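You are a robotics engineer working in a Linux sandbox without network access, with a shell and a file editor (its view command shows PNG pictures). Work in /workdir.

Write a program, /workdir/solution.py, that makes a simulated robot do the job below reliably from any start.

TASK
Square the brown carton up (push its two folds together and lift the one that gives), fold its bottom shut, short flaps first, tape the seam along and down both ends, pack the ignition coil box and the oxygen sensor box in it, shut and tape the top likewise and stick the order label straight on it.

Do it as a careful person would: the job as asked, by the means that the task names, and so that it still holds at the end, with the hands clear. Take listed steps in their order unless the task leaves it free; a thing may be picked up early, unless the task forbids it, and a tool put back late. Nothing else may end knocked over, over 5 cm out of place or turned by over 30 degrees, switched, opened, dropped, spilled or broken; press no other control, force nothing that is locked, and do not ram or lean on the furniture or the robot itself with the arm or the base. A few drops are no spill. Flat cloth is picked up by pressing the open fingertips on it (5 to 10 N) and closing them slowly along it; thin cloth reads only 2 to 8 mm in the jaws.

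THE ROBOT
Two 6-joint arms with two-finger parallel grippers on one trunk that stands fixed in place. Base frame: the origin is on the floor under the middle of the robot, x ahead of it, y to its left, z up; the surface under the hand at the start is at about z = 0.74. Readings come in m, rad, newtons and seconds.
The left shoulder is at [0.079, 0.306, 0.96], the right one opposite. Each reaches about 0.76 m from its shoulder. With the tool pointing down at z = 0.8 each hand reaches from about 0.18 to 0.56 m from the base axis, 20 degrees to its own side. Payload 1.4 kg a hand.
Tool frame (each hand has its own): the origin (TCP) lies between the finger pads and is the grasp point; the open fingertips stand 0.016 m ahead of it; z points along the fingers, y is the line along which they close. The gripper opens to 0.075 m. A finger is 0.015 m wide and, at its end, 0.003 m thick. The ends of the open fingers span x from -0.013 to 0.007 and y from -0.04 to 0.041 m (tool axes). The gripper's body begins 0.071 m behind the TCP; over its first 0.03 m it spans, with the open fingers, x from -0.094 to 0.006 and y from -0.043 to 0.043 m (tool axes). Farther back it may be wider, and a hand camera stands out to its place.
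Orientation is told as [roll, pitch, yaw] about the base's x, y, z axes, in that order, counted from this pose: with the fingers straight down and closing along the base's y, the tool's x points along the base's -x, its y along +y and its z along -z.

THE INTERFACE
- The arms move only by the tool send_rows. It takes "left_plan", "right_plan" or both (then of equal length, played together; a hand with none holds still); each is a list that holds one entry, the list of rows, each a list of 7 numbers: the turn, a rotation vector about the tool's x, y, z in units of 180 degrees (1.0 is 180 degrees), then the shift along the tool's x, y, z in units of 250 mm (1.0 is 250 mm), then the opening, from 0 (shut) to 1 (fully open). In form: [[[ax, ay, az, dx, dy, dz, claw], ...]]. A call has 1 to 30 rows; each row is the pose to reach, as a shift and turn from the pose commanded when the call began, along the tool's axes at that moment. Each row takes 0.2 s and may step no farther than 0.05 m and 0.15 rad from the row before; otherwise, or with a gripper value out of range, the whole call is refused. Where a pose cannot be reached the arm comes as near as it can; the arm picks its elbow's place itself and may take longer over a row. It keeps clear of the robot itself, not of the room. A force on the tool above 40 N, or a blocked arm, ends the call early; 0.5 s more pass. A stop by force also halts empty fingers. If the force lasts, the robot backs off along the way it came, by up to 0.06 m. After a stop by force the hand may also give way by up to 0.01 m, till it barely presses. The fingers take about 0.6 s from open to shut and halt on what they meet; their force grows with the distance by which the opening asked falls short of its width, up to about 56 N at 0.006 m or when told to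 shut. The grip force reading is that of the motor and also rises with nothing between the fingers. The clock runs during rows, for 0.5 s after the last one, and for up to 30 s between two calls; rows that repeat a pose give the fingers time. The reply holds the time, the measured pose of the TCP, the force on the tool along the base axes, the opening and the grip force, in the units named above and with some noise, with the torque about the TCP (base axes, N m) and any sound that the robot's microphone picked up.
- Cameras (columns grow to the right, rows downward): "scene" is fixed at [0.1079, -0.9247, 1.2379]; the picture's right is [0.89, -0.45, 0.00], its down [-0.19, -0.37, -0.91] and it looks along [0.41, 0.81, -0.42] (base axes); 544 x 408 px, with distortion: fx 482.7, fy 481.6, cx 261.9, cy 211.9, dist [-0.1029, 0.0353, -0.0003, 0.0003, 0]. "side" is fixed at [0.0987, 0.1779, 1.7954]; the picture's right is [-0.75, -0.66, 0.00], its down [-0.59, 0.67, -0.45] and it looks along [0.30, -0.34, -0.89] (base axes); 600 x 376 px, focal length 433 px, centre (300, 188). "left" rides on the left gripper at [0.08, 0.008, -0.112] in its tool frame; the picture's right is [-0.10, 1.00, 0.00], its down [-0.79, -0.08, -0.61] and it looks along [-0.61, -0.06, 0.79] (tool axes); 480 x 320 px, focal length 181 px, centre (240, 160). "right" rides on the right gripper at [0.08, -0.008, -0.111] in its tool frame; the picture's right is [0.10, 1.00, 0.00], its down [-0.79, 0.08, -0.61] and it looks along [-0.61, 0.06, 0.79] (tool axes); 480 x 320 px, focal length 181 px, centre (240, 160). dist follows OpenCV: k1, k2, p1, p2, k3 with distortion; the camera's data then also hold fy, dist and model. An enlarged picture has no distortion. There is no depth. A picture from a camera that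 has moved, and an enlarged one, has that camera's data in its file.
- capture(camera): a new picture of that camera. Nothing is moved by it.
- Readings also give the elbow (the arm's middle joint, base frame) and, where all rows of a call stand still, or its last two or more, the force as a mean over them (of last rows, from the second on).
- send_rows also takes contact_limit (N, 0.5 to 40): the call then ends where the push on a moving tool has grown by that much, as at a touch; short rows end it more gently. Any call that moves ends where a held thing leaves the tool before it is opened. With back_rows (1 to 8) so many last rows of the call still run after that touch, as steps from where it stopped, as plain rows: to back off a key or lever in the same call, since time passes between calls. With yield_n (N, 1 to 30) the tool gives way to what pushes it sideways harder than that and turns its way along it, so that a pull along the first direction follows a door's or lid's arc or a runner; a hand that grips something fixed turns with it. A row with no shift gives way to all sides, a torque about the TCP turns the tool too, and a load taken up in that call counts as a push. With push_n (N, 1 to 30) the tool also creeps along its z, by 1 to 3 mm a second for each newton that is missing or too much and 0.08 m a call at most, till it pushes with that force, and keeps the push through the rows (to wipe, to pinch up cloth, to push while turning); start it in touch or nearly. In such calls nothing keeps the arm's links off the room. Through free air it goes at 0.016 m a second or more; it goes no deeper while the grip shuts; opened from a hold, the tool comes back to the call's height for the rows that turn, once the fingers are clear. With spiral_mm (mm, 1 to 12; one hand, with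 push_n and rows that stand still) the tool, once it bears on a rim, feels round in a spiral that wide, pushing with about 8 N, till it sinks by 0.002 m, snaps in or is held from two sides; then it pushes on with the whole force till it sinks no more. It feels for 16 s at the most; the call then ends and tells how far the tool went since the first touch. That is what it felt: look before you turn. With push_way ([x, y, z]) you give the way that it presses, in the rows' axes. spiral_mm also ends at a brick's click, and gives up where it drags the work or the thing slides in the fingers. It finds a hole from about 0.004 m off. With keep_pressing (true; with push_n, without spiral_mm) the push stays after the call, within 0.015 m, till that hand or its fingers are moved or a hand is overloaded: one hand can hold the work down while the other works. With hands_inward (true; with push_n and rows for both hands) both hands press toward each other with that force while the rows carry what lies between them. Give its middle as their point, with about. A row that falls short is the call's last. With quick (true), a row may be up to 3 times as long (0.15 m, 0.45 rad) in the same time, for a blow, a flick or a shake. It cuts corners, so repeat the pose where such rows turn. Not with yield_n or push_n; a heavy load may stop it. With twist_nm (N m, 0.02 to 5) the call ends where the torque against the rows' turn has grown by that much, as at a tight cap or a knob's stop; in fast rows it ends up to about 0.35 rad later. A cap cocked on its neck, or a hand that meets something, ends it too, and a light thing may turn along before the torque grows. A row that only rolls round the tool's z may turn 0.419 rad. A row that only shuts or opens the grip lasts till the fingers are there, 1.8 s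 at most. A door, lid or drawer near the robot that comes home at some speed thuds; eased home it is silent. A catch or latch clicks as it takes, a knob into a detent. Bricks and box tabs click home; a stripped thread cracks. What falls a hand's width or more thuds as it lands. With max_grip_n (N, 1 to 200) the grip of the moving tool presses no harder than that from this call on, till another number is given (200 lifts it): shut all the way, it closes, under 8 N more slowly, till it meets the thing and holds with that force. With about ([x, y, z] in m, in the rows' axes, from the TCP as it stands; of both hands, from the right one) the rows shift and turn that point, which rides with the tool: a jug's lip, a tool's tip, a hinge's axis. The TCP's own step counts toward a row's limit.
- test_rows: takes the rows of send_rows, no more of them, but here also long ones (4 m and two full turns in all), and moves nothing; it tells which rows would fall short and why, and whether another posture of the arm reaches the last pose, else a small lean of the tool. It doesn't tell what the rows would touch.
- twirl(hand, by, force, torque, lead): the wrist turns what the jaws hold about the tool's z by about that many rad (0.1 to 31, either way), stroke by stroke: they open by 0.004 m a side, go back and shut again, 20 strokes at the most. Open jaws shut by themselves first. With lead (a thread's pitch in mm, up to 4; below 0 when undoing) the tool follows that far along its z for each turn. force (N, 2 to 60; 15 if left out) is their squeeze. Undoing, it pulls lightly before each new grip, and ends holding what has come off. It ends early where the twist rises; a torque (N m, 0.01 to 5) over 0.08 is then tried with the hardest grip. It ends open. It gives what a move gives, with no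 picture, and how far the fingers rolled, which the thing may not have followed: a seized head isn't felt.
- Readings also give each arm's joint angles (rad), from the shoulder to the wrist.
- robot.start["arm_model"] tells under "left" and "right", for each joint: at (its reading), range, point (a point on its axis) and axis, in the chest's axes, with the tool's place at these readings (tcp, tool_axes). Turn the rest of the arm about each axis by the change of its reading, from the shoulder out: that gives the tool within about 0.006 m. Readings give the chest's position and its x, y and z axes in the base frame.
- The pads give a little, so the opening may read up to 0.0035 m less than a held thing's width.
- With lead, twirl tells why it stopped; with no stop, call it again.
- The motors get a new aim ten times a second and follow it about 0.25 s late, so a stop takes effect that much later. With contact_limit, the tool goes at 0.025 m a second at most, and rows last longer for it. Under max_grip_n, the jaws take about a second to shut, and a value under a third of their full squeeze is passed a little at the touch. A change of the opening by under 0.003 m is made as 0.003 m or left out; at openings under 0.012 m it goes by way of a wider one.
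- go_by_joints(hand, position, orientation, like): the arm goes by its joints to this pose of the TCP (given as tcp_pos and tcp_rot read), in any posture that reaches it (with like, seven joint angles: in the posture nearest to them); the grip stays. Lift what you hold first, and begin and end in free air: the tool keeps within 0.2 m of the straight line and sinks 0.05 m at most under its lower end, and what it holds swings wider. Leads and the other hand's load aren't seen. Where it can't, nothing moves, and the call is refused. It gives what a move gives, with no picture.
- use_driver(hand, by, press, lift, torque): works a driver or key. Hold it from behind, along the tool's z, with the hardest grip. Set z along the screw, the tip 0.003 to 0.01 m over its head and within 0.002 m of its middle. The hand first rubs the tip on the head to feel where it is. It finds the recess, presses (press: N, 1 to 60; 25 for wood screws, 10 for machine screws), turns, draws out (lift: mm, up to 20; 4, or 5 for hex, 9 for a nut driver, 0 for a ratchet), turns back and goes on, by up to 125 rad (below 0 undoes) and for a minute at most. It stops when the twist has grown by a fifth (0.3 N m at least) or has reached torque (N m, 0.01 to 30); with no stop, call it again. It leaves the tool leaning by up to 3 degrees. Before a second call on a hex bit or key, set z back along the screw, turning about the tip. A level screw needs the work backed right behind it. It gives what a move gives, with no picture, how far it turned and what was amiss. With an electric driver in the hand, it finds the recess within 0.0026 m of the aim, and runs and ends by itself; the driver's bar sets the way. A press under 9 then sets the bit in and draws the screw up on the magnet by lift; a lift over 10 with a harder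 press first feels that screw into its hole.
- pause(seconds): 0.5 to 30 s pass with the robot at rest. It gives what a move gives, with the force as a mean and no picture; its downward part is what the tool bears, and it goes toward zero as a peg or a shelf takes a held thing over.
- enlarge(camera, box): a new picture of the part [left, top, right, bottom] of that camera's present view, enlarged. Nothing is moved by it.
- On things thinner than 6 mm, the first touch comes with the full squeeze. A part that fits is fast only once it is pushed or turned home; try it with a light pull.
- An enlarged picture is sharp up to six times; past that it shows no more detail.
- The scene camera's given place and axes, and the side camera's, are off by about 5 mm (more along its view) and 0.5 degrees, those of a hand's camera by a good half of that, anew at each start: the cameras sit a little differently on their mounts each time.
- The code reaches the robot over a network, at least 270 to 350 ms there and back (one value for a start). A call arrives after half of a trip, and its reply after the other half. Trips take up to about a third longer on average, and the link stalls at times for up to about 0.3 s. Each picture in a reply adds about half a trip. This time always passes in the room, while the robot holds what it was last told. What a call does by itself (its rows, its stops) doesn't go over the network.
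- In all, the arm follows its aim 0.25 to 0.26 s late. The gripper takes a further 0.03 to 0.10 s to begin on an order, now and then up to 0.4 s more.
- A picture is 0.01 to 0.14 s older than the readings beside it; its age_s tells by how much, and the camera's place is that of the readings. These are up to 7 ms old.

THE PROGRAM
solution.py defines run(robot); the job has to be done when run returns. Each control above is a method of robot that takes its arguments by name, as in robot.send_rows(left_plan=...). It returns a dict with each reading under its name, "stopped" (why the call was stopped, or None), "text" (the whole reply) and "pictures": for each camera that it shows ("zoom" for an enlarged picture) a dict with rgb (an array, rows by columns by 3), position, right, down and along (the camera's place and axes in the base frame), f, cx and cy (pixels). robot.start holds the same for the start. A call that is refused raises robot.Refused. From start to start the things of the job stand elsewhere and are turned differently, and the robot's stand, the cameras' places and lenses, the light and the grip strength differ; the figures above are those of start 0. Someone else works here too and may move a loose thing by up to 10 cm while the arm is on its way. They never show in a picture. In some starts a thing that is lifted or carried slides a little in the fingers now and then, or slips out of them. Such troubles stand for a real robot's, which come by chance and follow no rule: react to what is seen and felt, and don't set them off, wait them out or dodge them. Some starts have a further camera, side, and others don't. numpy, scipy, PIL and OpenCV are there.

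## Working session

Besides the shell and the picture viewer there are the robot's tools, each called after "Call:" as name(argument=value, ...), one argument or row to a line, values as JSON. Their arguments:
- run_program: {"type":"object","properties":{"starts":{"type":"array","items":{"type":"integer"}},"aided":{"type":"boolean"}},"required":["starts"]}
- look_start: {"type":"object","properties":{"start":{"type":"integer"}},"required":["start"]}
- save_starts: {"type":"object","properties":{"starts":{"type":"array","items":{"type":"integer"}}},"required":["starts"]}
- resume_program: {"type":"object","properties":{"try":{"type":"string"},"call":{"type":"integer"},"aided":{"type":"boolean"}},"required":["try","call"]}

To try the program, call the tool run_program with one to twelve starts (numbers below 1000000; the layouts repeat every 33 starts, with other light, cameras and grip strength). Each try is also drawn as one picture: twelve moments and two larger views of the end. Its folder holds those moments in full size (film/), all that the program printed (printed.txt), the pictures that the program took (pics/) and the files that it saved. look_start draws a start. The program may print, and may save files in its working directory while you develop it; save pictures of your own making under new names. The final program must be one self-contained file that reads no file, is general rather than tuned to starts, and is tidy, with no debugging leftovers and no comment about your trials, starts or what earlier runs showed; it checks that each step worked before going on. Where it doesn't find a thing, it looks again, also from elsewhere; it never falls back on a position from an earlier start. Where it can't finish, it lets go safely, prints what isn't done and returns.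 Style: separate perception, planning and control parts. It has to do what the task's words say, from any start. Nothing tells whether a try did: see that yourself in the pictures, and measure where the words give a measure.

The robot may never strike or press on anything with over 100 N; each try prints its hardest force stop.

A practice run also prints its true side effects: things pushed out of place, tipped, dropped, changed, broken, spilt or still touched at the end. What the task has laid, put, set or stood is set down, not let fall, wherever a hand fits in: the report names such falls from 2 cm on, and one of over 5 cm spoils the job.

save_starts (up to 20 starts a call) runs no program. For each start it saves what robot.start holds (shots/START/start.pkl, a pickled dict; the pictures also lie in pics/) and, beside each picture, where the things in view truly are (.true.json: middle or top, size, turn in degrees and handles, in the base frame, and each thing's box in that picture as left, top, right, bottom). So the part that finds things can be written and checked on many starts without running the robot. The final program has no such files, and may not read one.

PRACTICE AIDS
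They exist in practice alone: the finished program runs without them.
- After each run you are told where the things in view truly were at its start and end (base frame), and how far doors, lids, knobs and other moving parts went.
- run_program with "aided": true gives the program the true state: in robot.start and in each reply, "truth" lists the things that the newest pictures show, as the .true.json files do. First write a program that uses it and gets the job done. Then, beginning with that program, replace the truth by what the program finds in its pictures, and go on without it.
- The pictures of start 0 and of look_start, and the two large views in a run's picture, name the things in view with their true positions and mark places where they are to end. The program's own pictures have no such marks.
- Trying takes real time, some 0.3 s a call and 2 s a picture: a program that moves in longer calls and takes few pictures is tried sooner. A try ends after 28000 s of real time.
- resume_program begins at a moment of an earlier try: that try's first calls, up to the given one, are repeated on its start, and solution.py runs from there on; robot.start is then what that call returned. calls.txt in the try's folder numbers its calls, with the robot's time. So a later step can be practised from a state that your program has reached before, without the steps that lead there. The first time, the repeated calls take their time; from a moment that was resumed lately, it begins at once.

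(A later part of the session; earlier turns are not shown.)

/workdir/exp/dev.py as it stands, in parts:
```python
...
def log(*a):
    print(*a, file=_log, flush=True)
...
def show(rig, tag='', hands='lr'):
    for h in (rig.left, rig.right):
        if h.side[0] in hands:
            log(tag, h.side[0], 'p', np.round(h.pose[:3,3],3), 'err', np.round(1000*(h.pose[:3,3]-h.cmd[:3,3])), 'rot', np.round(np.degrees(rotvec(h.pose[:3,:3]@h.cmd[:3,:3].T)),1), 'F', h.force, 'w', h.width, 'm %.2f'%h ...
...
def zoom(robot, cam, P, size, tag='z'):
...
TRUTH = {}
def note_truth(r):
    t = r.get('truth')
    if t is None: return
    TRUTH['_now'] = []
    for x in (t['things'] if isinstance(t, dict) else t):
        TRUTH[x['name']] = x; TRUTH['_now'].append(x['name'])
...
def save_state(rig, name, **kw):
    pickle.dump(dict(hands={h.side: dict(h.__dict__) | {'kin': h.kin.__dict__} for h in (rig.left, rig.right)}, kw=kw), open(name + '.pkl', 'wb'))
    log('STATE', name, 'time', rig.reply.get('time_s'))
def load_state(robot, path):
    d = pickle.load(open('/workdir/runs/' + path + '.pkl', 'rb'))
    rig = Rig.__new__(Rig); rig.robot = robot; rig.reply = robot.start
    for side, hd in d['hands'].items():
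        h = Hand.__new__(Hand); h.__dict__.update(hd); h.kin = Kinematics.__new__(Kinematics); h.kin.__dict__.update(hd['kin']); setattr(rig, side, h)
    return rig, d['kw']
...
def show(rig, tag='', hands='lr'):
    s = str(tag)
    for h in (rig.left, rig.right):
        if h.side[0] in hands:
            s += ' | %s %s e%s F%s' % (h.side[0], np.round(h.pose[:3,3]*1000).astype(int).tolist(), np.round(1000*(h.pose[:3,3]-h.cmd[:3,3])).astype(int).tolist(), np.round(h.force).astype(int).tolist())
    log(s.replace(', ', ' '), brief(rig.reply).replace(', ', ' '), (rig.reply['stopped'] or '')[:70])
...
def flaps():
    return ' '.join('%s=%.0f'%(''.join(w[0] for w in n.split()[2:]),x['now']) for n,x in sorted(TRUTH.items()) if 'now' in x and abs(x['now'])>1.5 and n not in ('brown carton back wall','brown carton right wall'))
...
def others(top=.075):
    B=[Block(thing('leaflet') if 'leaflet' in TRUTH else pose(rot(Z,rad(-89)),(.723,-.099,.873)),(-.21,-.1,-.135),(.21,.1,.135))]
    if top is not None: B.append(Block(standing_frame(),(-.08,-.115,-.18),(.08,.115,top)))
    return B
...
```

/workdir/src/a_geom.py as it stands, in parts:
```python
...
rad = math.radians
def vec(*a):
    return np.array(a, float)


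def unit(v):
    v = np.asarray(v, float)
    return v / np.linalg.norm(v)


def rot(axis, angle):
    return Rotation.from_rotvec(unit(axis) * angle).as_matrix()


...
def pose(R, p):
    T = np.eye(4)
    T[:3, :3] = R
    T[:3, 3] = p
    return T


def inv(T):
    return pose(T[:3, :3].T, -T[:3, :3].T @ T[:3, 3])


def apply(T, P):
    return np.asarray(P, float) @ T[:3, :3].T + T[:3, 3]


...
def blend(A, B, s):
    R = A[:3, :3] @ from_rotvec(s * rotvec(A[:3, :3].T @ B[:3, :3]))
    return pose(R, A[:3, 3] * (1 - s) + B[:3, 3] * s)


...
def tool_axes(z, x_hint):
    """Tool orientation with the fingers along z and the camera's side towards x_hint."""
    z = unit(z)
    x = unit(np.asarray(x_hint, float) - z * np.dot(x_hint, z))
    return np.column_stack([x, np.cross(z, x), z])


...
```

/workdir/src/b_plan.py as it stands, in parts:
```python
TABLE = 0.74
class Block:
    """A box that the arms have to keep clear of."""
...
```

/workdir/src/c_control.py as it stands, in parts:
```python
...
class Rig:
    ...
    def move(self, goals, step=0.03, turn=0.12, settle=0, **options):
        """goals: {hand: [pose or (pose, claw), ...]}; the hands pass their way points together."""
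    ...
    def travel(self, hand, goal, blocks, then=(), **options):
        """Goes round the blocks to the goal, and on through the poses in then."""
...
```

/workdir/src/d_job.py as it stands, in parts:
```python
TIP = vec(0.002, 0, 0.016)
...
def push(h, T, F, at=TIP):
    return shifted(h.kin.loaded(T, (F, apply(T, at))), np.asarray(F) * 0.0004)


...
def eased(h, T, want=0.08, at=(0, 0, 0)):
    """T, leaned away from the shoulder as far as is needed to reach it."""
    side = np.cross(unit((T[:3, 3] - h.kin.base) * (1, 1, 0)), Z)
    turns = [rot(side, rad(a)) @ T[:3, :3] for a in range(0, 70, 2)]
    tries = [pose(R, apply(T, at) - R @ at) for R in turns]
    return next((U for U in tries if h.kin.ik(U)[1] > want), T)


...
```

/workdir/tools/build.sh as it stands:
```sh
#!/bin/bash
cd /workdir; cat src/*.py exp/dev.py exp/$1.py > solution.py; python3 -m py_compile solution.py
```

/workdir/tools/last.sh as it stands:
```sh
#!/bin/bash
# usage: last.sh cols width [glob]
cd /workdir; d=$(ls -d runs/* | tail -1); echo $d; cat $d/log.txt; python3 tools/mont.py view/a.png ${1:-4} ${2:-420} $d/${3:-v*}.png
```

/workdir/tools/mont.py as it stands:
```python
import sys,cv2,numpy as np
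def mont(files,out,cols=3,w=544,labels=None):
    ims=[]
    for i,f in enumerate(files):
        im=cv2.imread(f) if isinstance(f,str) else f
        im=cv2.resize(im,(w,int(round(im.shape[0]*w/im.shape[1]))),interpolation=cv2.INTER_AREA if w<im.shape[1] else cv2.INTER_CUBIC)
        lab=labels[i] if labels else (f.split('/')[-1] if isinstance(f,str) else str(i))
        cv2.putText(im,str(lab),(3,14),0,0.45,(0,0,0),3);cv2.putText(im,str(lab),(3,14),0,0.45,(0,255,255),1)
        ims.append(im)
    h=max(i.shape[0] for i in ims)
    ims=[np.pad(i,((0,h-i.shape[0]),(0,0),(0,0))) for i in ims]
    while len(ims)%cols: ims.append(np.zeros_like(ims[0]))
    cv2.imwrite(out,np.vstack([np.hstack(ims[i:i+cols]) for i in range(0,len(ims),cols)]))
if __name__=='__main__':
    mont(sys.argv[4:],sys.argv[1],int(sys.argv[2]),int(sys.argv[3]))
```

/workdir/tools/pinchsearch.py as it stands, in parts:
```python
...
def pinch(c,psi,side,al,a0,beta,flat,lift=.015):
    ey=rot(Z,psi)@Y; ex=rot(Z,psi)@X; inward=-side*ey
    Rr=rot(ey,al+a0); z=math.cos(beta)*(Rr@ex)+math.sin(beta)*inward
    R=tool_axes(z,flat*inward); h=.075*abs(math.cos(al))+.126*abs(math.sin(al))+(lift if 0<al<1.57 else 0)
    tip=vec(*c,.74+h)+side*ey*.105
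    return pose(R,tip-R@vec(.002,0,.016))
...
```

```bash
cd /workdir
cat >> exp/dev.py <<'E'
def box_frame():
    a,b=vec(*TRUTH['brown carton']['centre']),vec(*TRUTH['brown carton back wall']['centre'])
    ex=unit((b-a)*(1,1,0)); ex*=np.sign(ex[0]+.5*ex[1])
    return pose(np.column_stack([ex,np.cross(Z,ex),Z]),(a+b)/2+Z*.051)
def turn_box(rig,W,W2):
    L,R=rig.left,rig.right; L.claw=R.claw=0
    def at(h,F,out=0,up=0,f=0):
        s=1 if h is L else -1; ey=F[:3,1]; p=apply(F,(s*.055,s*(.112+out),-.02+up))
        o=tool_axes(-Z-s*ey*(.55 if h is L else .1),-F[:3,0] if h is L else ey)
        return push(h,eased(h,pose(o,p-o@TIP),.1,TIP),-s*ey*f)
    for h in (L,R): rig.travel(h,at(h,W,.03,.05),[Block(W,(-.08,-.11,-.18),(.08,.11,0))]+others(None),[at(h,W,.025)])
    way=[blend(W,W2,k/6) for k in range(7)]
    rig.move({h:[at(h,F,0,0,2) for F in way] for h in (L,R)},step=.008); show(rig,'turned')
    rig.move({h:[at(h,W2,.03)] for h in (L,R)},step=.01)
def flip(rig,W,look):
    L,R=rig.left,rig.right; ex,ey=W[:3,0],W[:3,1]; O=W[:3,3]*(1,1,0)+Z*TABLE
    def at(h,x,z,out=0,f=0,lift=0):
        s=1 if h is L else -1
        o=tool_axes(-s*ey*.75-Z*.62+ex*.2,-ex)
        return push(h,pose(o,O+ex*x+Z*z+s*ey*(.109+out)-o@TIP),-s*ey*f+Z*lift)
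    def both(*ws,step=.008): rig.move({h:[at(h,*w) for w in ws] for h in (L,R)},step=step); show(rig,ws[-1])
    both((-.055,.17,.04),(-.055,.11,.025),step=.02)
    both((-.055,.11,0,2),(-.055,.11,0,6))
    both((-.045,.15,0,6,.5),(-.02,.195,0,6,.5)); look()
    both((.01,.17,0,6,.5),(.025,.134,0,6,0)); look()
    both((.025,.134,0,0),(.025,.134,.02),(-.01,.072,.02)); 
    both((-.01,.072,0,2),(-.01,.072,0,6))
    both((-.005,.11,0,6,.5),(0,.15,0,6,.5)); look()
    both((.01,.125,0,6,.5),(.02,.102,0,6,0)); 
    both((.02,.102,0,0),(.02,.102,.03),(.0,.2,.08),step=.012); look()
E
cat > exp/e20.py <<'E'
def run(robot):
    global robot_; robot_=robot
    rig,kw=load_state(robot,'046_start13/taped'); L,R=rig.left,rig.right
    look=lambda: zoom(robot,'side',(.42,-.13,.85),0.5)
    look(); W=box_frame(); W2=pose(rot(Z,rad(8)),(.41,-.14,W[2,3]))
    turn_box(rig,W,W2); look()
    W=box_frame() if robot.__class__.__name__!='Mock' else W2; log(W[:3,3],math.degrees(math.atan2(W[1,0],W[0,0])))
    flip(rig,W,look); zoom(robot,'scene',(.42,-.13,.85),0.45)
    save_state(rig,'flipped')
E
tools/build.sh e20; python3 tools/dry.py 13 046_start13/taped; grep -E 'route|!!' /tmp/dry/log.txt
```

```text
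call ['119']
DRY FAIL RuntimeError('right hand cannot reach [ 0.4368 -0.3396  0.9502] (array([-0.3962,  0.8074,  1.0536,  1.6085,  0.7198, -0.5898]), -0.07256651304064321)')
  734 flip(rig,W,look); zoom(robot,'scene',(.42,-.13,.85),0.45)
  726 both((.02,.102,0,0),(.02,.102,.03),(.0,.2,.08),step=.012); look()
  717 def both(*ws,step=.008): rig.move({h:[at(h,*w) for w in ws] for h in (L,R)},step=step); show(rig,ws[-1])
      route left [0.059 0.042] 0.043
      route right [0.09  0.024] 0.037
```

```bash
cd /workdir && sed -i 's|o=tool_axes(-s\*ey\*.75-Z\*.62+ex\*.2,-ex)|o=tool_axes(-s*ey*.76-Z*(.6 if h is L else .55)+ex*(.2 if h is L else .35),-ex)|' exp/dev.py; tools/build.sh e20; python3 tools/dry.py 13 046_start13/taped; grep -E 'route|!!' /tmp/dry/log.txt
```

```text
call ['119']
dry ok 20 calls 47 s
      route left [0.059 0.042] 0.043
      route right [0.09  0.024] 0.037
```

Call:
resume_program(
  try="046_start13",
  call=119,
  aided=true,
)

```text
start 13: the program ran to its end; ended at 459 s after 22 calls; force stops 0; side effects: none; picture: runs/047_start13/film.png
truly, at the start (base frame, m): brown carton middle [0.407, -0.147, 0.742], turned -106.0 degrees; ignition coil box middle [0.535, 0.071, 0.762], turned -91.0 degrees; brown carton inside top [0.364, -0.134, 0.818], turned -106.0 degrees; oxygen sensor box middle [0.316, 0.153, 0.76], turned 83.0 degrees; order label middle [0.425, 0.237, 0.815], turned -83.0 degrees; brown carton front bottom flap middle [0.322, -0.122, 0.742], turned to 0.0 degrees (shut 90.0, open 0.0); brown carton left bottom flap middle [0.334, -0.094, 0.748], turned to 0.0 degrees (shut 90.0, open 0.0); brown carton left wall middle [0.416, -0.118, 0.748], turned to 2.0 degrees (shut 90.0, open 0.0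); brown carton back wall middle [0.365, -0.291, 0.751], turned to 178.0 degrees (shut 90.0, open 0.0); brown carton back bottom flap middle [0.28, -0.266, 0.751], turned to 0.0 degrees (shut 90.0, open 0.0); brown carton front top flap middle [0.492, -0.172, 0.742], turned to 0.0 degrees (shut 90.0, open 0.0); brown carton left top flap middle [0.497, -0.142, 0.748], turned to 0.0 degrees (shut 90.0, open 0.0); brown carton back top flap middle [0.45, -0.316, 0.751], turned to 0.0 degrees (shut 90.0, open 0.0); label feeder middle [0.458, 0.241, 0.777], turned -83.0 degrees; red tape gun middle [0.473, -0.476, 0.769], turned -15.0 degrees; leaflet middle [0.723, -0.099, 0.873], turned -89.0 degrees
truly, at the end (base frame, m): brown carton middle [0.414, -0.031, 0.792], turned -45.0 degrees; ignition coil box middle [0.319, 0.307, 0.762], turned -92.0 degrees; brown carton inside top [0.36, -0.085, 0.748], turned -45.0 degrees; oxygen sensor box middle [0.316, 0.153, 0.76], turned 83.0 degrees; order label middle [0.425, 0.237, 0.815], turned -83.0 degrees; brown carton front top flap middle [0.414, -0.031, 0.881], turned to 0.5 degrees (shut 90.0, open 0.0); brown carton left top flap middle [0.285, -0.01, 0.877], turned to 0.9 degrees (shut 90.0, open 0.0); brown carton left wall middle [0.285, -0.009, 0.792], turned to 89.7 degrees (shut 90.0, open 0.0); brown carton right top flap middle [0.435, -0.161, 0.877], turned to -0.0 degrees (shut 90.0, open 0.0); brown carton back top flap middle [0.306, -0.139, 0.881], turned to 1.2 degrees (shut 90.0, open 0.0); brown carton left bottom flap middle [0.312, -0.036, 0.746], turned to 89.9 degrees (shut 90.0, open 0.0); brown carton front bottom flap middle [0.387, -0.058, 0.742], turned to 90.2 degrees (shut 90.0, open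 0.0); brown carton right wall middle [0.435, -0.161, 0.792], turned to 89.7 degrees (shut 90.0, open 0.0); label feeder middle [0.458, 0.241, 0.777], turned -83.0 degrees; brown carton back wall middle [0.305, -0.139, 0.792], turned to 90.3 degrees (shut 90.0, open 0.0); brown carton back bottom flap middle [0.332, -0.112, 0.742], turned to 90.2 degrees (shut 90.0, open 0.0)
truly, parts that move: brown carton front bottom flap turns from 90 (shut) to 0 (open) degrees: 0 at the start, 0 to 90.3 on the way, 90.2 at the end; brown carton left bottom flap turns from 90 (shut) to 0 (open) degrees: 0 at the start, 0 to 90 on the way, 89.9 at the end; brown carton left wall turns from 90 (shut) to 0 (open) degrees: 2 at the start, 2 to 90.3 on the way, 89.7 at the end; brown carton back wall turns from 90 (shut) to 0 (open) degrees: 178 at the start, 89.7 to 178 on the way, 90.3 at the end; brown carton back bottom flap turns from 90 (shut) to 0 (open) degrees: 0 at the start, -3 to 90.2 on the way, 90.2 at the end; brown carton front top flap turns from 90 (shut) to 0 (open) degrees: 0 at the start, -0.5 to 1.6 on the way, 0.5 at the end; brown carton left top flap turns from 90 (shut) to 0 (open) degrees: 0 at the start, 0 to 1 on the way, 0.9 at the end; brown carton back top flap turns from 90 (shut) to 0 (open) degrees: 0 at the start, -0.2 to 2.4 on the way, 1.2 at the end
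```

```bash
cd /workdir && tools/last.sh 4 390 | cut -c1-170
```

```text
runs/047_start13
      route left [0.059 0.042] 0.043
      route right [0.09  0.024] 0.037
turned | l [450 -23 917] e[-1 1 2] F[-3 2 0] | r [370 -255 914] e[1 -2 -1] F[2 -1 0]  C=[0.308 -0.141 0.866] y-88 t90 bbf=90 btf=1 fbf=90 ftf=1 lbf=90 ltf=1 lw=90 rbf=90 
[ 0.3845 -0.139   0.917 ] 1.4975877390175067
(-0.055 0.11 0.025) | l [326 7 865] e[2 1 5] F[1 1 1] | r [332 -289 863] e[3 -2 4] F[0 0 1]  C=[0.308 -0.141 0.866] y-88 t90 bbf=90 btf=1 fbf=90 ftf=1 lbf=90 ltf=1 lw=90 
(-0.055 0.11 0 6) | l [325 -21 864] e[-1 16 -13] F[-2 7 1] | r [329 -260 860] e[9 -15 -7] F[-1 -5 0]  C=[0.308 -0.137 0.867] y-89 t90 bbf=90 btf=1 fbf=90 ftf=1 lbf=90 ltf
(-0.02 0.195 0 6 0.5) | l [358 -31 950] e[0 6 -13] F[-1 0 -1] | r [355 -245 950] e[-1 -2 -5] F[1 0 0]  C=[0.368 -0.13 0.895] y-78 t180 bbf=90 btf=1 fbf=90 ftf=1 lbf=90 lt
(0.025 0.134 0 6 0) | l [400 -41 920] e[-1 -5 21] F[-1 0 3] | r [400 -239 905] e[0 1 14] F[-2 -1 3]  C=[0.374 -0.13 0.896] y-79 t179 bbf=90 btf=1 fbf=90 ftf=1 lbf=90 ltf=
(-0.01 0.072 0.02) | l [411 -31 913] e[41 -33 91] F[2 -3 12] | r [379 -280 828] e[5 2 7] F[1 1 1]  C=[0.391 -0.126 0.901] y-78 t173 bbf=90 btf=1 fbf=90 ftf=1 lbf=90 ltf=1
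(-0.01 0.072 0 6) | l [410 -49 914] e[40 -12 76] F[0 7 14] | r [375 -259 823] e[11 -17 -6] F[0 -6 0]  C=[0.388 -0.133 0.901] y-79 t173 bbf=90 btf=1 fbf=90 ftf=1 lbf=90 lt
(0 0.15 0 6 0.5) | l [379 -40 922] e[1 -3 4] F[2 -1 0] | r [375 -244 903] e[-1 -3 -6] F[0 -1 -2]  C=[0.341 -0.117 0.895] y-88 t180 bbf=90 btf=1 fbf=90 ftf=1 lbf=90 ltf=1 
(0.02 0.102 0 6 0) | l [416 -45 915] e[19 -8 48] F[-1 4 8] | r [395 -243 862] e[1 -3 3] F[-2 1 0]  C=[0.381 -0.119 0.903] y-89 t167 bbf=90 btf=1 fbf=90 ftf=1 lbf=90 ltf=1
(0.0 0.2 0.08) | l [376 62 943] e[-2 -1 -7] F[0 -1 -1] | r [386 -339 947] e[0 2 -2] F[0 0 -1]  C=[0.414 -0.031 0.792] y-45 t90 bbf=90 btf=1 fbf=90 lbf=90 ltf=1 lw=90 
STATE flipped time 457.4
```

View /workdir/view/a.png

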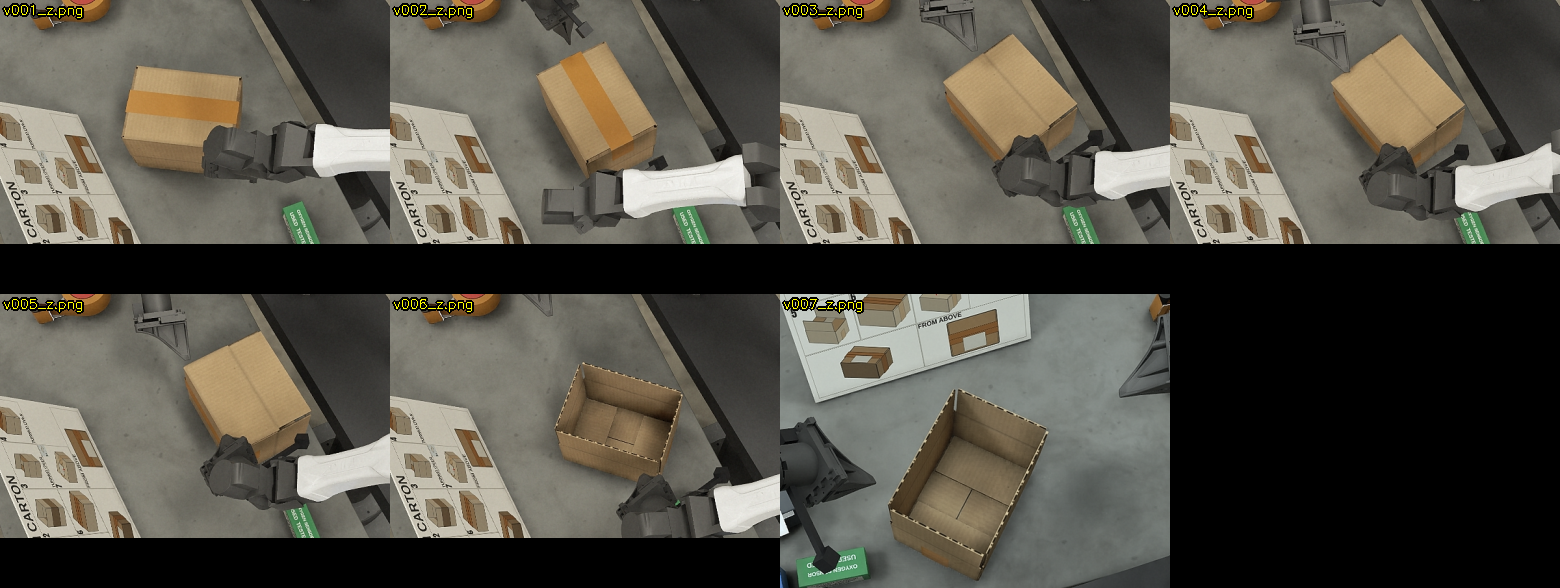

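```bash
cd /workdir && grep -n "" runs/047_start13/calls.txt | sed -n '118,130p' | cut -c1-100; cat > exp/e21.py <<'E'
def run(robot):
    global robot_; robot_=robot
    rig,kw=load_state(robot,'046_start13/taped'); L,R=rig.left,rig.right
    look=lambda: zoom(robot,'scene',(.38,-.14,.87),0.35)
    look(); W=box_frame(); W2=pose(rot(Z,rad(12)),(.425,-.14,W[2,3]))
    turn_box(rig,W,W2); zoom(robot,'side',(.42,-.13,.85),0.5); save_state(rig,'turned')
    W=box_frame() if robot.__class__.__name__!='Mock' else W2; log(W[:3,3],math.degrees(math.atan2(W[1,0],W[0,0])))
    ex,ey=W[:3,0],W[:3,1]; O=W[:3,3]*(1,1,0)+Z*TABLE
    def at(h,x,z,out=0,f=0,lift=0):
        s=1 if h is L else -1
        o=tool_axes(-s*ey*.76-Z*(.6 if h is L else .55)+ex*(.2 if h is L else .35),-ex)
        return push(h,pose(o,O+ex*x+Z*z+s*ey*(.109+out)-o@TIP),-s*ey*f+Z*lift)
    def both(*ws,step=.008):
        rig.move({h:[at(h,*w) for w in ws] for h in (L,R)},step=step); note_truth(rig.reply); t=TRUTH['brown carton']
        cx=rot(Z,rad(t['yaw']))@X; up=rot(cx,rad(t['tilt']-90))@Z
        if up@ex<-.01: up=rot(cx,-rad(t['tilt']-90))@Z
        F=pose(np.column_stack([np.cross(-cx,up),-cx,up]),t['centre'])
        log(ws[-1],[np.round(1000*apply(inv(F),apply(h.pose,TIP))).astype(int).tolist() for h in (L,R)],np.round(L.force),np.round(R.force),t['centre'],t['yaw'],t['tilt'])
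    both((-.055,.17,.04),(-.055,.11,.025),step=.02)
    both((-.055,.11,0,2),(-.055,.11,0,6)); look()
    for z in (.12,.13,.14,.15,.16,.17,.18,.195):
        both((-.055+(z-.11)*.4,z,0,6,.5))
        if z in (.14,.16,.18): look()
E
tools/build.sh e21; python3 tools/dry.py 13 046_start13/taped
```

```text
118:118 407.2 s send_rows
119:119 408.6 s send_rows
120:120 408.9 s capture
121:121 409.4 s enlarge
122:122 413.2 s send_rows
123:123 419.1 s send_rows
124:124 424.6 s send_rows
125:125 426.4 s send_rows
126:126 426.7 s enlarge
127:127 431.1 s send_rows
128:128 433.5 s send_rows
129:129 436.9 s send_rows
130:130 437.2 s enlarge
call ['119']
dry ok 20 calls 33 s
```

Call:
resume_program(
  try="046_start13",
  call=119,
  aided=true,
)

```text
start 13: the program ran to its end; ended at 445 s after 22 calls; force stops 0; side effects: none; picture: runs/048_start13/film.png
truly, at the start (base frame, m): brown carton middle [0.407, -0.147, 0.742], turned -106.0 degrees; ignition coil box middle [0.535, 0.071, 0.762], turned -91.0 degrees; brown carton inside top [0.364, -0.134, 0.818], turned -106.0 degrees; oxygen sensor box middle [0.316, 0.153, 0.76], turned 83.0 degrees; order label middle [0.425, 0.237, 0.815], turned -83.0 degrees; brown carton front bottom flap middle [0.322, -0.122, 0.742], turned to 0.0 degrees (shut 90.0, open 0.0); brown carton left bottom flap middle [0.334, -0.094, 0.748], turned to 0.0 degrees (shut 90.0, open 0.0); brown carton left wall middle [0.416, -0.118, 0.748], turned to 2.0 degrees (shut 90.0, open 0.0); brown carton back wall middle [0.365, -0.291, 0.751], turned to 178.0 degrees (shut 90.0, open 0.0); brown carton back bottom flap middle [0.28, -0.266, 0.751], turned to 0.0 degrees (shut 90.0, open 0.0); brown carton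 front top flap middle [0.492, -0.172, 0.742], turned to 0.0 degrees (shut 90.0, open 0.0); brown carton left top flap middle [0.497, -0.142, 0.748], turned to 0.0 degrees (shut 90.0, open 0.0); brown carton back top flap middle [0.45, -0.316, 0.751], turned to 0.0 degrees (shut 90.0, open 0.0); label feeder middle [0.458, 0.241, 0.777], turned -83.0 degrees; red tape gun middle [0.473, -0.476, 0.769], turned -15.0 degrees; leaflet middle [0.723, -0.099, 0.873], turned -89.0 degrees
truly, at the end (base frame, m): brown carton middle [0.363, -0.156, 0.895], turned -85.0 degrees; ignition coil box middle [0.319, 0.307, 0.762], turned -92.0 degrees; oxygen sensor box middle [0.316, 0.153, 0.76], turned 83.0 degrees; order label middle [0.425, 0.237, 0.815], turned -83.0 degrees; brown carton left wall middle [0.353, -0.05, 0.818], turned to 89.7 degrees (shut 90.0, open 0.0); brown carton right wall middle [0.373, -0.263, 0.818], turned to 89.7 degrees (shut 90.0, open 0.0); brown carton left bottom flap middle [0.403, -0.084, 0.819], turned to 89.9 degrees (shut 90.0, open 0.0); brown carton front bottom flap middle [0.413, -0.152, 0.857], turned to 90.2 degrees (shut 90.0, open 0.0); brown carton right bottom flap middle [0.416, -0.22, 0.819], turned to 89.9 degrees (shut 90.0, open 0.0); brown carton front top flap middle [0.274, -0.165, 0.895], turned to 0.9 degrees (shut 90.0, open 0.0); brown carton right top flap middle [0.288, -0.271, 0.819], turned to 0.0 degrees (shut 90.0, open 0.0); brown carton left top flap middle [0.268, -0.059, 0.818], turned to 0.9 degrees (shut 90.0, open 0.0); brown carton back bottom flap middle [0.413, -0.152, 0.78], turned to 90.2 degrees (shut 90.0, open 0.0); brown carton back wall middle [0.363, -0.157, 0.742], turned to 90.3 degrees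 (shut 90.0, open 0.0); brown carton back top flap middle [0.274, -0.165, 0.742], turned to 1.0 degrees (shut 90.0, open 0.0); label feeder middle [0.458, 0.241, 0.777], turned -83.0 degrees
truly, parts that move: brown carton front bottom flap turns from 90 (shut) to 0 (open) degrees: 0 at the start, 0 to 90.2 on the way, 90.2 at the end; brown carton left bottom flap turns from 90 (shut) to 0 (open) degrees: 0 at the start, 0 to 89.9 on the way, 89.9 at the end; brown carton left wall turns from 90 (shut) to 0 (open) degrees: 2 at the start, 2 to 89.7 on the way, 89.7 at the end; brown carton back wall turns from 90 (shut) to 0 (open) degrees: 178 at the start, 90.3 to 178 on the way, 90.3 at the end; brown carton back bottom flap turns from 90 (shut) to 0 (open) degrees: 0 at the start, 0 to 90.2 on the way, 90.2 at the end; brown carton front top flap turns from 90 (shut) to 0 (open) degrees: 0 at the start, 0 to 0.9 on the way, 0.9 at the end; brown carton left top flap turns from 90 (shut) to 0 (open) degrees: 0 at the start, 0 to 1 on the way, 0.9 at the end; brown carton back top flap turns from 90 (shut) to 0 (open) degrees: 0 at the start, 0 to 1.3 on the way, 1 at the end
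```

```bash
cd /workdir && tools/last.sh 3 500 | cut -c1-170
```

```text
runs/048_start13
      route left [0.059 0.042] 0.043
      route right [0.09  0.024] 0.037
turned | l [457 -19 917] e[-1 2 1] F[-5 3 -1] | r [393 -258 913] e[2 -3 -1] F[2 -1 0]  C=[0.327 -0.146 0.866] y-84 t90 bbf=90 btf=1 fbf=90 ftf=1 lbf=90 ltf=1 lw=90 rbf=90
STATE turned time 425.1
[ 0.4035 -0.139   0.917 ] 5.228191885272332
(-0.055, 0.11, 0.025) [[26, 135, -11], [22, -137, -12]] [1. 1. 1.] [-1.  0.  1.] [0.327, -0.146, 0.866] -84.0 90
(-0.055, 0.11, 0, 6) [[21, 103, -10], [22, -110, -15]] [-2.  7.  2.] [-1. -4.  1.] [0.327, -0.143, 0.866] -85.0 90
(-0.051000000000000004, 0.12, 0, 6, 0.5) [[22, 103, -12], [26, -110, -9]] [-2.  6. -2.] [ 2. -6. -0.] [0.326, -0.142, 0.869] -85.0 90
(-0.047, 0.13, 0, 6, 0.5) [[22, 103, -12], [25, -109, -5]] [ 0.  4. -3.] [ 0. -6. -0.] [0.33, -0.142, 0.876] -85.0 93
(-0.043, 0.14, 0, 6, 0.5) [[22, 103, -12], [22, -109, -5]] [-1.  5. -3.] [ 1. -5. -1.] [0.337, -0.141, 0.887] -85.0 97
(-0.03900000000000001, 0.15, 0, 6, 0.5) [[21, 103, -14], [20, -109, -3]] [-1.  5. -2.] [-1. -4. -0.] [0.343, -0.14, 0.897] -85.0 101
(-0.034999999999999996, 0.16, 0, 6, 0.5) [[20, 102, -15], [17, -109, -3]] [-1.  6. -2.] [-1. -5. -0.] [0.351, -0.139, 0.91] -85.0 107
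(-0.030999999999999993, 0.17, 0, 6, 0.5) [[19, 103, -15], [18, -109, -5]] [ 0.  5. -1.] [-0. -5. -1.] [0.358, -0.139, 0.922] -86.0 114
(-0.027000000000000003, 0.18, 0, 6, 0.5) [[17, 103, -16], [14, -109, -8]] [-0.  4. -1.] [ 0. -6. -1.] [0.369, -0.138, 0.934] -86.0 123
(-0.020999999999999998, 0.195, 0, 6, 0.5) [[-48, 109, 19], [-45, -77, 12]] [ 0.  0. -0.] [-1.  0. -1.] [0.363, -0.156, 0.895] -85.0 180
```

View /workdir/view/a.png

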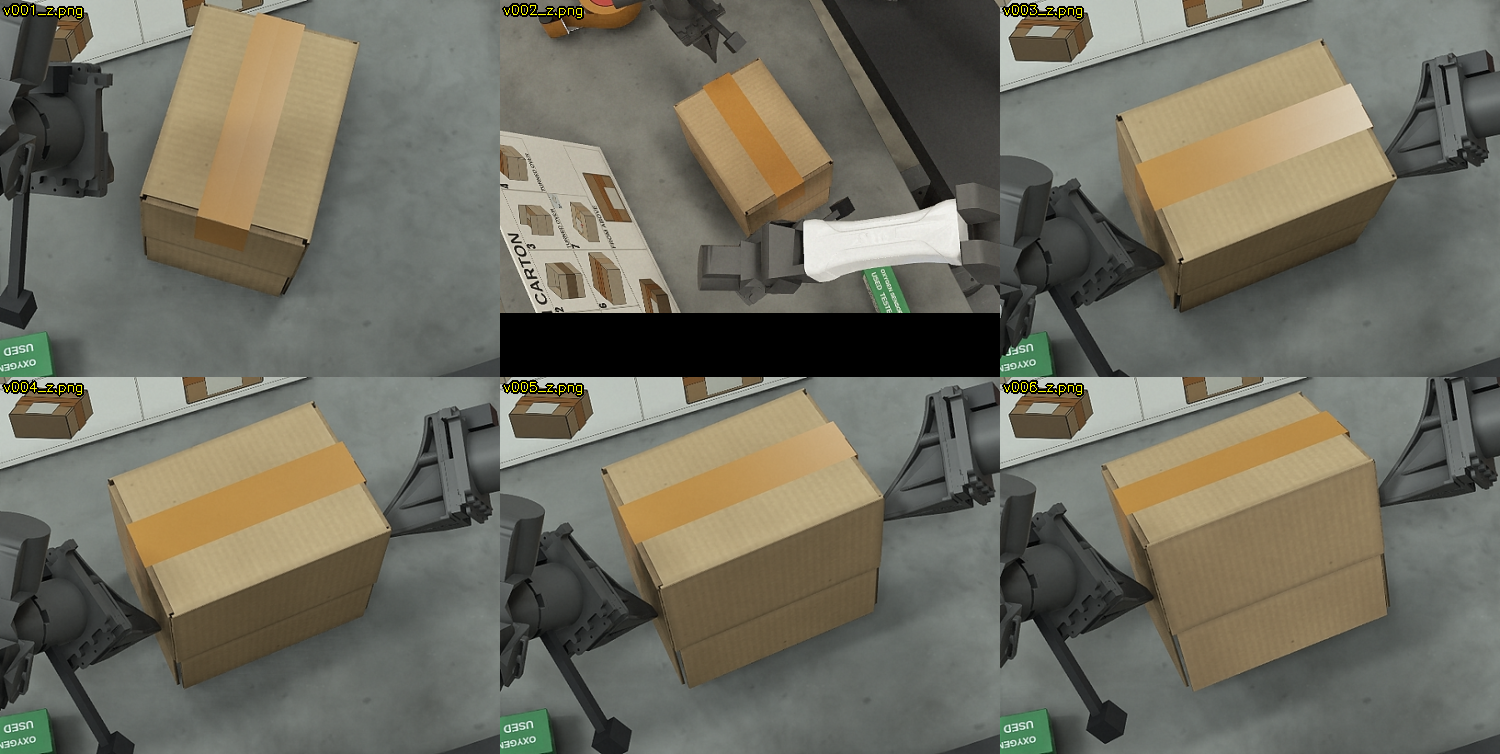

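```bash
cd /workdir
cat > exp/e21.py <<'E'
def run(robot):
    global robot_; robot_=robot
    rig,kw=load_state(robot,'048_start13/turned'); L,R=rig.left,rig.right
    look=lambda: zoom(robot,'side',(.38,-.14,.85),0.45)
    look(); W=box_frame()
    ex,ey=W[:3,0],W[:3,1]; O=W[:3,3]*(1,1,0)+Z*TABLE
    def at(h,x,z,out=0,f=0,lift=0):
        s=1 if h is L else -1
        o=tool_axes(-s*ey*.8-Z*(.56 if h is L else .52)+ex*(.15 if h is L else .3),-ex)
        return push(h,pose(o,O+ex*x+Z*z+s*ey*(.109+out)-o@TIP),-s*ey*f+Z*lift)
    def both(*ws,step=.008):
        rig.move({h:[at(h,*w) for w in ws] for h in (L,R)},step=step); note_truth(rig.reply); t=TRUTH['brown carton']
        cx=rot(Z,rad(t['yaw']))@X; up=rot(-cx,rad(t['tilt']-90))@Z
        F=pose(np.column_stack([np.cross(-cx,up),-cx,up]),t['centre'])
        log(ws[-1],[np.round(1000*apply(inv(F),apply(h.pose,TIP))).astype(int).tolist() for h in (L,R)],np.round(L.force),np.round(R.force),t['centre'],t['yaw'],t['tilt'])
    both((-.036,.17,.04),(-.036,.107,.025),step=.02)
    both((-.036,.107,0,2),(-.036,.107,0,8))
    for x,z in ((-.02,.135),(0,.155),(.01,.17),(.02,.175),(.035,.15),(.045,.125)): both((x,z,0,8,.5))
    look()
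    both((.045,.125,0,0),(.045,.125,.02),(.02,.07,.02)); look()
    both((.02,.07,0,2),(.02,.07,0,8))
    for x,z in ((.025,.1),(.03,.125),(.03,.14),(.035,.15),(.04,.13),(.045,.11)): both((x,z,0,8,.5))
    look()
    both((.045,.11,0,0),(.045,.11,.03),(.0,.2,.08),step=.012); look(); save_state(rig,'flipped')
E
tools/build.sh e21; python3 tools/dry.py 13 048_start13/turned
```

```text
call ['125']
dry ok 22 calls 37 s
```

Call:
resume_program(
  try="048_start13",
  call=125,
  aided=true,
)

```text
start 13: the program ran to its end; ended at 463 s after 23 calls; force stops 0; side effects: none; picture: runs/049_start13/film.png
truly, at the start (base frame, m): brown carton middle [0.407, -0.147, 0.742], turned -106.0 degrees; ignition coil box middle [0.535, 0.071, 0.762], turned -91.0 degrees; brown carton inside top [0.364, -0.134, 0.818], turned -106.0 degrees; oxygen sensor box middle [0.316, 0.153, 0.76], turned 83.0 degrees; order label middle [0.425, 0.237, 0.815], turned -83.0 degrees; brown carton front bottom flap middle [0.322, -0.122, 0.742], turned to 0.0 degrees (shut 90.0, open 0.0); brown carton left bottom flap middle [0.334, -0.094, 0.748], turned to 0.0 degrees (shut 90.0, open 0.0); brown carton left wall middle [0.416, -0.118, 0.748], turned to 2.0 degrees (shut 90.0, open 0.0); brown carton back wall middle [0.365, -0.291, 0.751], turned to 178.0 degrees (shut 90.0, open 0.0); brown carton back bottom flap middle [0.28, -0.266, 0.751], turned to 0.0 degrees (shut 90.0, open 0.0); brown carton front top flap middle [0.492, -0.172, 0.742], turned to 0.0 degrees (shut 90.0, open 0.0); brown carton left top flap middle [0.497, -0.142, 0.748], turned to 0.0 degrees (shut 90.0, open 0.0); brown carton back top flap middle [0.45, -0.316, 0.751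], turned to 0.0 degrees (shut 90.0, open 0.0); label feeder middle [0.458, 0.241, 0.777], turned -83.0 degrees; red tape gun middle [0.473, -0.476, 0.769], turned -15.0 degrees; leaflet middle [0.723, -0.099, 0.873], turned -89.0 degrees
truly, at the end (base frame, m): brown carton middle [0.501, -0.125, 0.742], turned -90.0 degrees; ignition coil box middle [0.319, 0.307, 0.762], turned -92.0 degrees; brown carton inside top [0.456, -0.125, 0.818], turned -90.0 degrees; oxygen sensor box middle [0.316, 0.153, 0.76], turned 83.0 degrees; order label middle [0.425, 0.237, 0.815], turned -83.0 degrees; brown carton left bottom flap middle [0.454, -0.057, 0.818], turned to 89.9 degrees (shut 90.0, open 0.0); brown carton left wall middle [0.5, -0.019, 0.819], turned to 89.6 degrees (shut 90.0, open 0.0); brown carton right wall middle [0.502, -0.232, 0.819], turned to 89.6 degrees (shut 90.0, open 0.0); brown carton right bottom flap middle [0.455, -0.194, 0.819], turned to 89.9 degrees (shut 90.0, open 0.0); brown carton back bottom flap middle [0.451, -0.126, 0.857], turned to 90.2 degrees (shut 90.0, open 0.0); brown carton back wall middle [0.501, -0.126, 0.895], turned to 90.4 degrees (shut 90.0, open 0.0); brown carton right top flap middle [0.587, -0.232, 0.818], turned to 0.0 degrees (shut 90.0, open 0.0); brown carton left top flap middle [0.585, -0.019, 0.819], turned to 0.9 degrees (shut 90.0, open 0.0); brown carton front bottom flap middle [0.451, -0.125, 0.78], turned to 90.2 degrees (shut 90.0, open 0.0); label feeder middle [0.458, 0.241, 0.777], turned -83.0 degrees; brown carton back top flap middle [0.59, -0.125, 0.895], turned to 1.2 degrees (shut 90.0, open 0.0)
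truly, parts that move: brown carton front bottom flap turns from 90 (shut) to 0 (open) degrees: 0 at the start, 0 to 90.2 on the way, 90.2 at the end; brown carton left bottom flap turns from 90 (shut) to 0 (open) degrees: 0 at the start, 0 to 89.9 on the way, 89.9 at the end; brown carton left wall turns from 90 (shut) to 0 (open) degrees: 2 at the start, 2 to 89.6 on the way, 89.6 at the end; brown carton back wall turns from 90 (shut) to 0 (open) degrees: 178 at the start, 90.4 to 178 on the way, 90.4 at the end; brown carton back bottom flap turns from 90 (shut) to 0 (open) degrees: 0 at the start, 0 to 90.2 on the way, 90.2 at the end; brown carton front top flap turns from 90 (shut) to 0 (open) degrees: 0 at the start, 0 to 0.9 on the way, 0.6 at the end; brown carton left top flap turns from 90 (shut) to 0 (open) degrees: 0 at the start, 0 to 1 on the way, 0.9 at the end; brown carton back top flap turns from 90 (shut) to 0 (open) degrees: 0 at the start, 0 to 1.3 on the way, 1.2 at the end
```

```bash
cd /workdir && tools/last.sh 5 310 | cut -c1-170
```

```text
runs/049_start13
(-0.036, 0.107, 0.025) [[45, 134, -14], [41, -137, -16]] [-0.  0.  1.] [ 1. -1.  0.] [0.327, -0.146, 0.866] -84.0 90
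(-0.036, 0.107, 0, 8) [[40, 105, -13], [41, -108, -18]] [-2.  9.  1.] [ 2. -8. -1.] [0.327, -0.144, 0.866] -85.0 90
(-0.02, 0.135, 0, 8, 0.5) [[41, 102, -19], [42, -109, -8]] [-1.  6. -3.] [-0. -7. -1.] [0.339, -0.141, 0.887] -84.0 96
(0, 0.155, 0, 8, 0.5) [[41, 101, -23], [35, -109, -8]] [-2.  6. -2.] [-1. -4.  1.] [0.371, -0.137, 0.92] -84.0 110
(0.01, 0.17, 0, 8, 0.5) [[41, 100, -25], [32, -110, -9]] [-1.  8. -2.] [-1. -7.  1.] [0.39, -0.134, 0.94] -85.0 124
(0.02, 0.175, 0, 8, 0.5) [[-46, 107, 36], [-40, -103, 51]] [-4.  8. -0.] [-1. -7.  1.] [0.466, -0.135, 0.873] -86.0 88
(0.035, 0.15, 0, 8, 0.5) [[-49, 106, -32], [-57, -105, -22]] [-2.  8.  1.] [-2. -6.  1.] [0.495, -0.129, 0.881] -84.0 128
(0.045, 0.125, 0, 8, 0.5) [[-63, 107, 11], [-58, -104, 23]] [-2.  7.  0.] [-2. -7.  1.] [0.501, -0.132, 0.836] -87.0 106
(0.02, 0.07, 0.02) [[-80, 128, 23], [-73, -130, 25]] [0. 1. 2.] [ 0. -0.  1.] [0.503, -0.131, 0.792] -86.0 90
(0.02, 0.07, 0, 8) [[-85, 105, 24], [-80, -107, 19]] [-2.  8.  2.] [ 0. -7. -1.] [0.504, -0.13, 0.792] -86.0 90
(0.025, 0.1, 0, 8, 0.5) [[-71, 106, 50], [-65, -105, 59]] [-3.  8. -1.] [ 0. -7.  0.] [0.501, -0.128, 0.797] -85.0 78
(0.03, 0.125, 0, 8, 0.5) [[-16, 109, 85], [-5, -101, 95]] [-1.  7. -3.] [ 1. -7. -0.] [0.489, -0.133, 0.791] -84.0 55
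(0.03, 0.14, 0, 8, 0.5) [[-1, 110, 88], [10, -101, 95]] [-2.  7. -2.] [ 1. -7. -0.] [0.484, -0.133, 0.8] -84.0 50
(0.035, 0.15, 0, 8, 0.5) [[23, 111, 83], [39, -99, 91]] [-2.  6. -4.] [ 1. -6. -1.] [0.479, -0.137, 0.803] -84.0 41
(0.04, 0.13, 0, 8, 0.5) [[24, 110, 84], [39, -101, 89]] [-3.  8. -0.] [ 1. -7.  1.] [0.485, -0.134, 0.793] -84.0 41
(0.045, 0.11, 0, 8, 0.5) [[38, 109, 79], [46, -102, 79]] [-3.  9.  1.] [ 1. -8.  1.] [0.488, -0.134, 0.778] -84.0 36
(0.0, 0.2, 0.08) [[196, 173, 112], [195, -200, 81]] [ 1. -1.  0.] [ 1.  0. -2.] [0.501, -0.125, 0.742] -90.0 0
STATE flipped time 462.7
```

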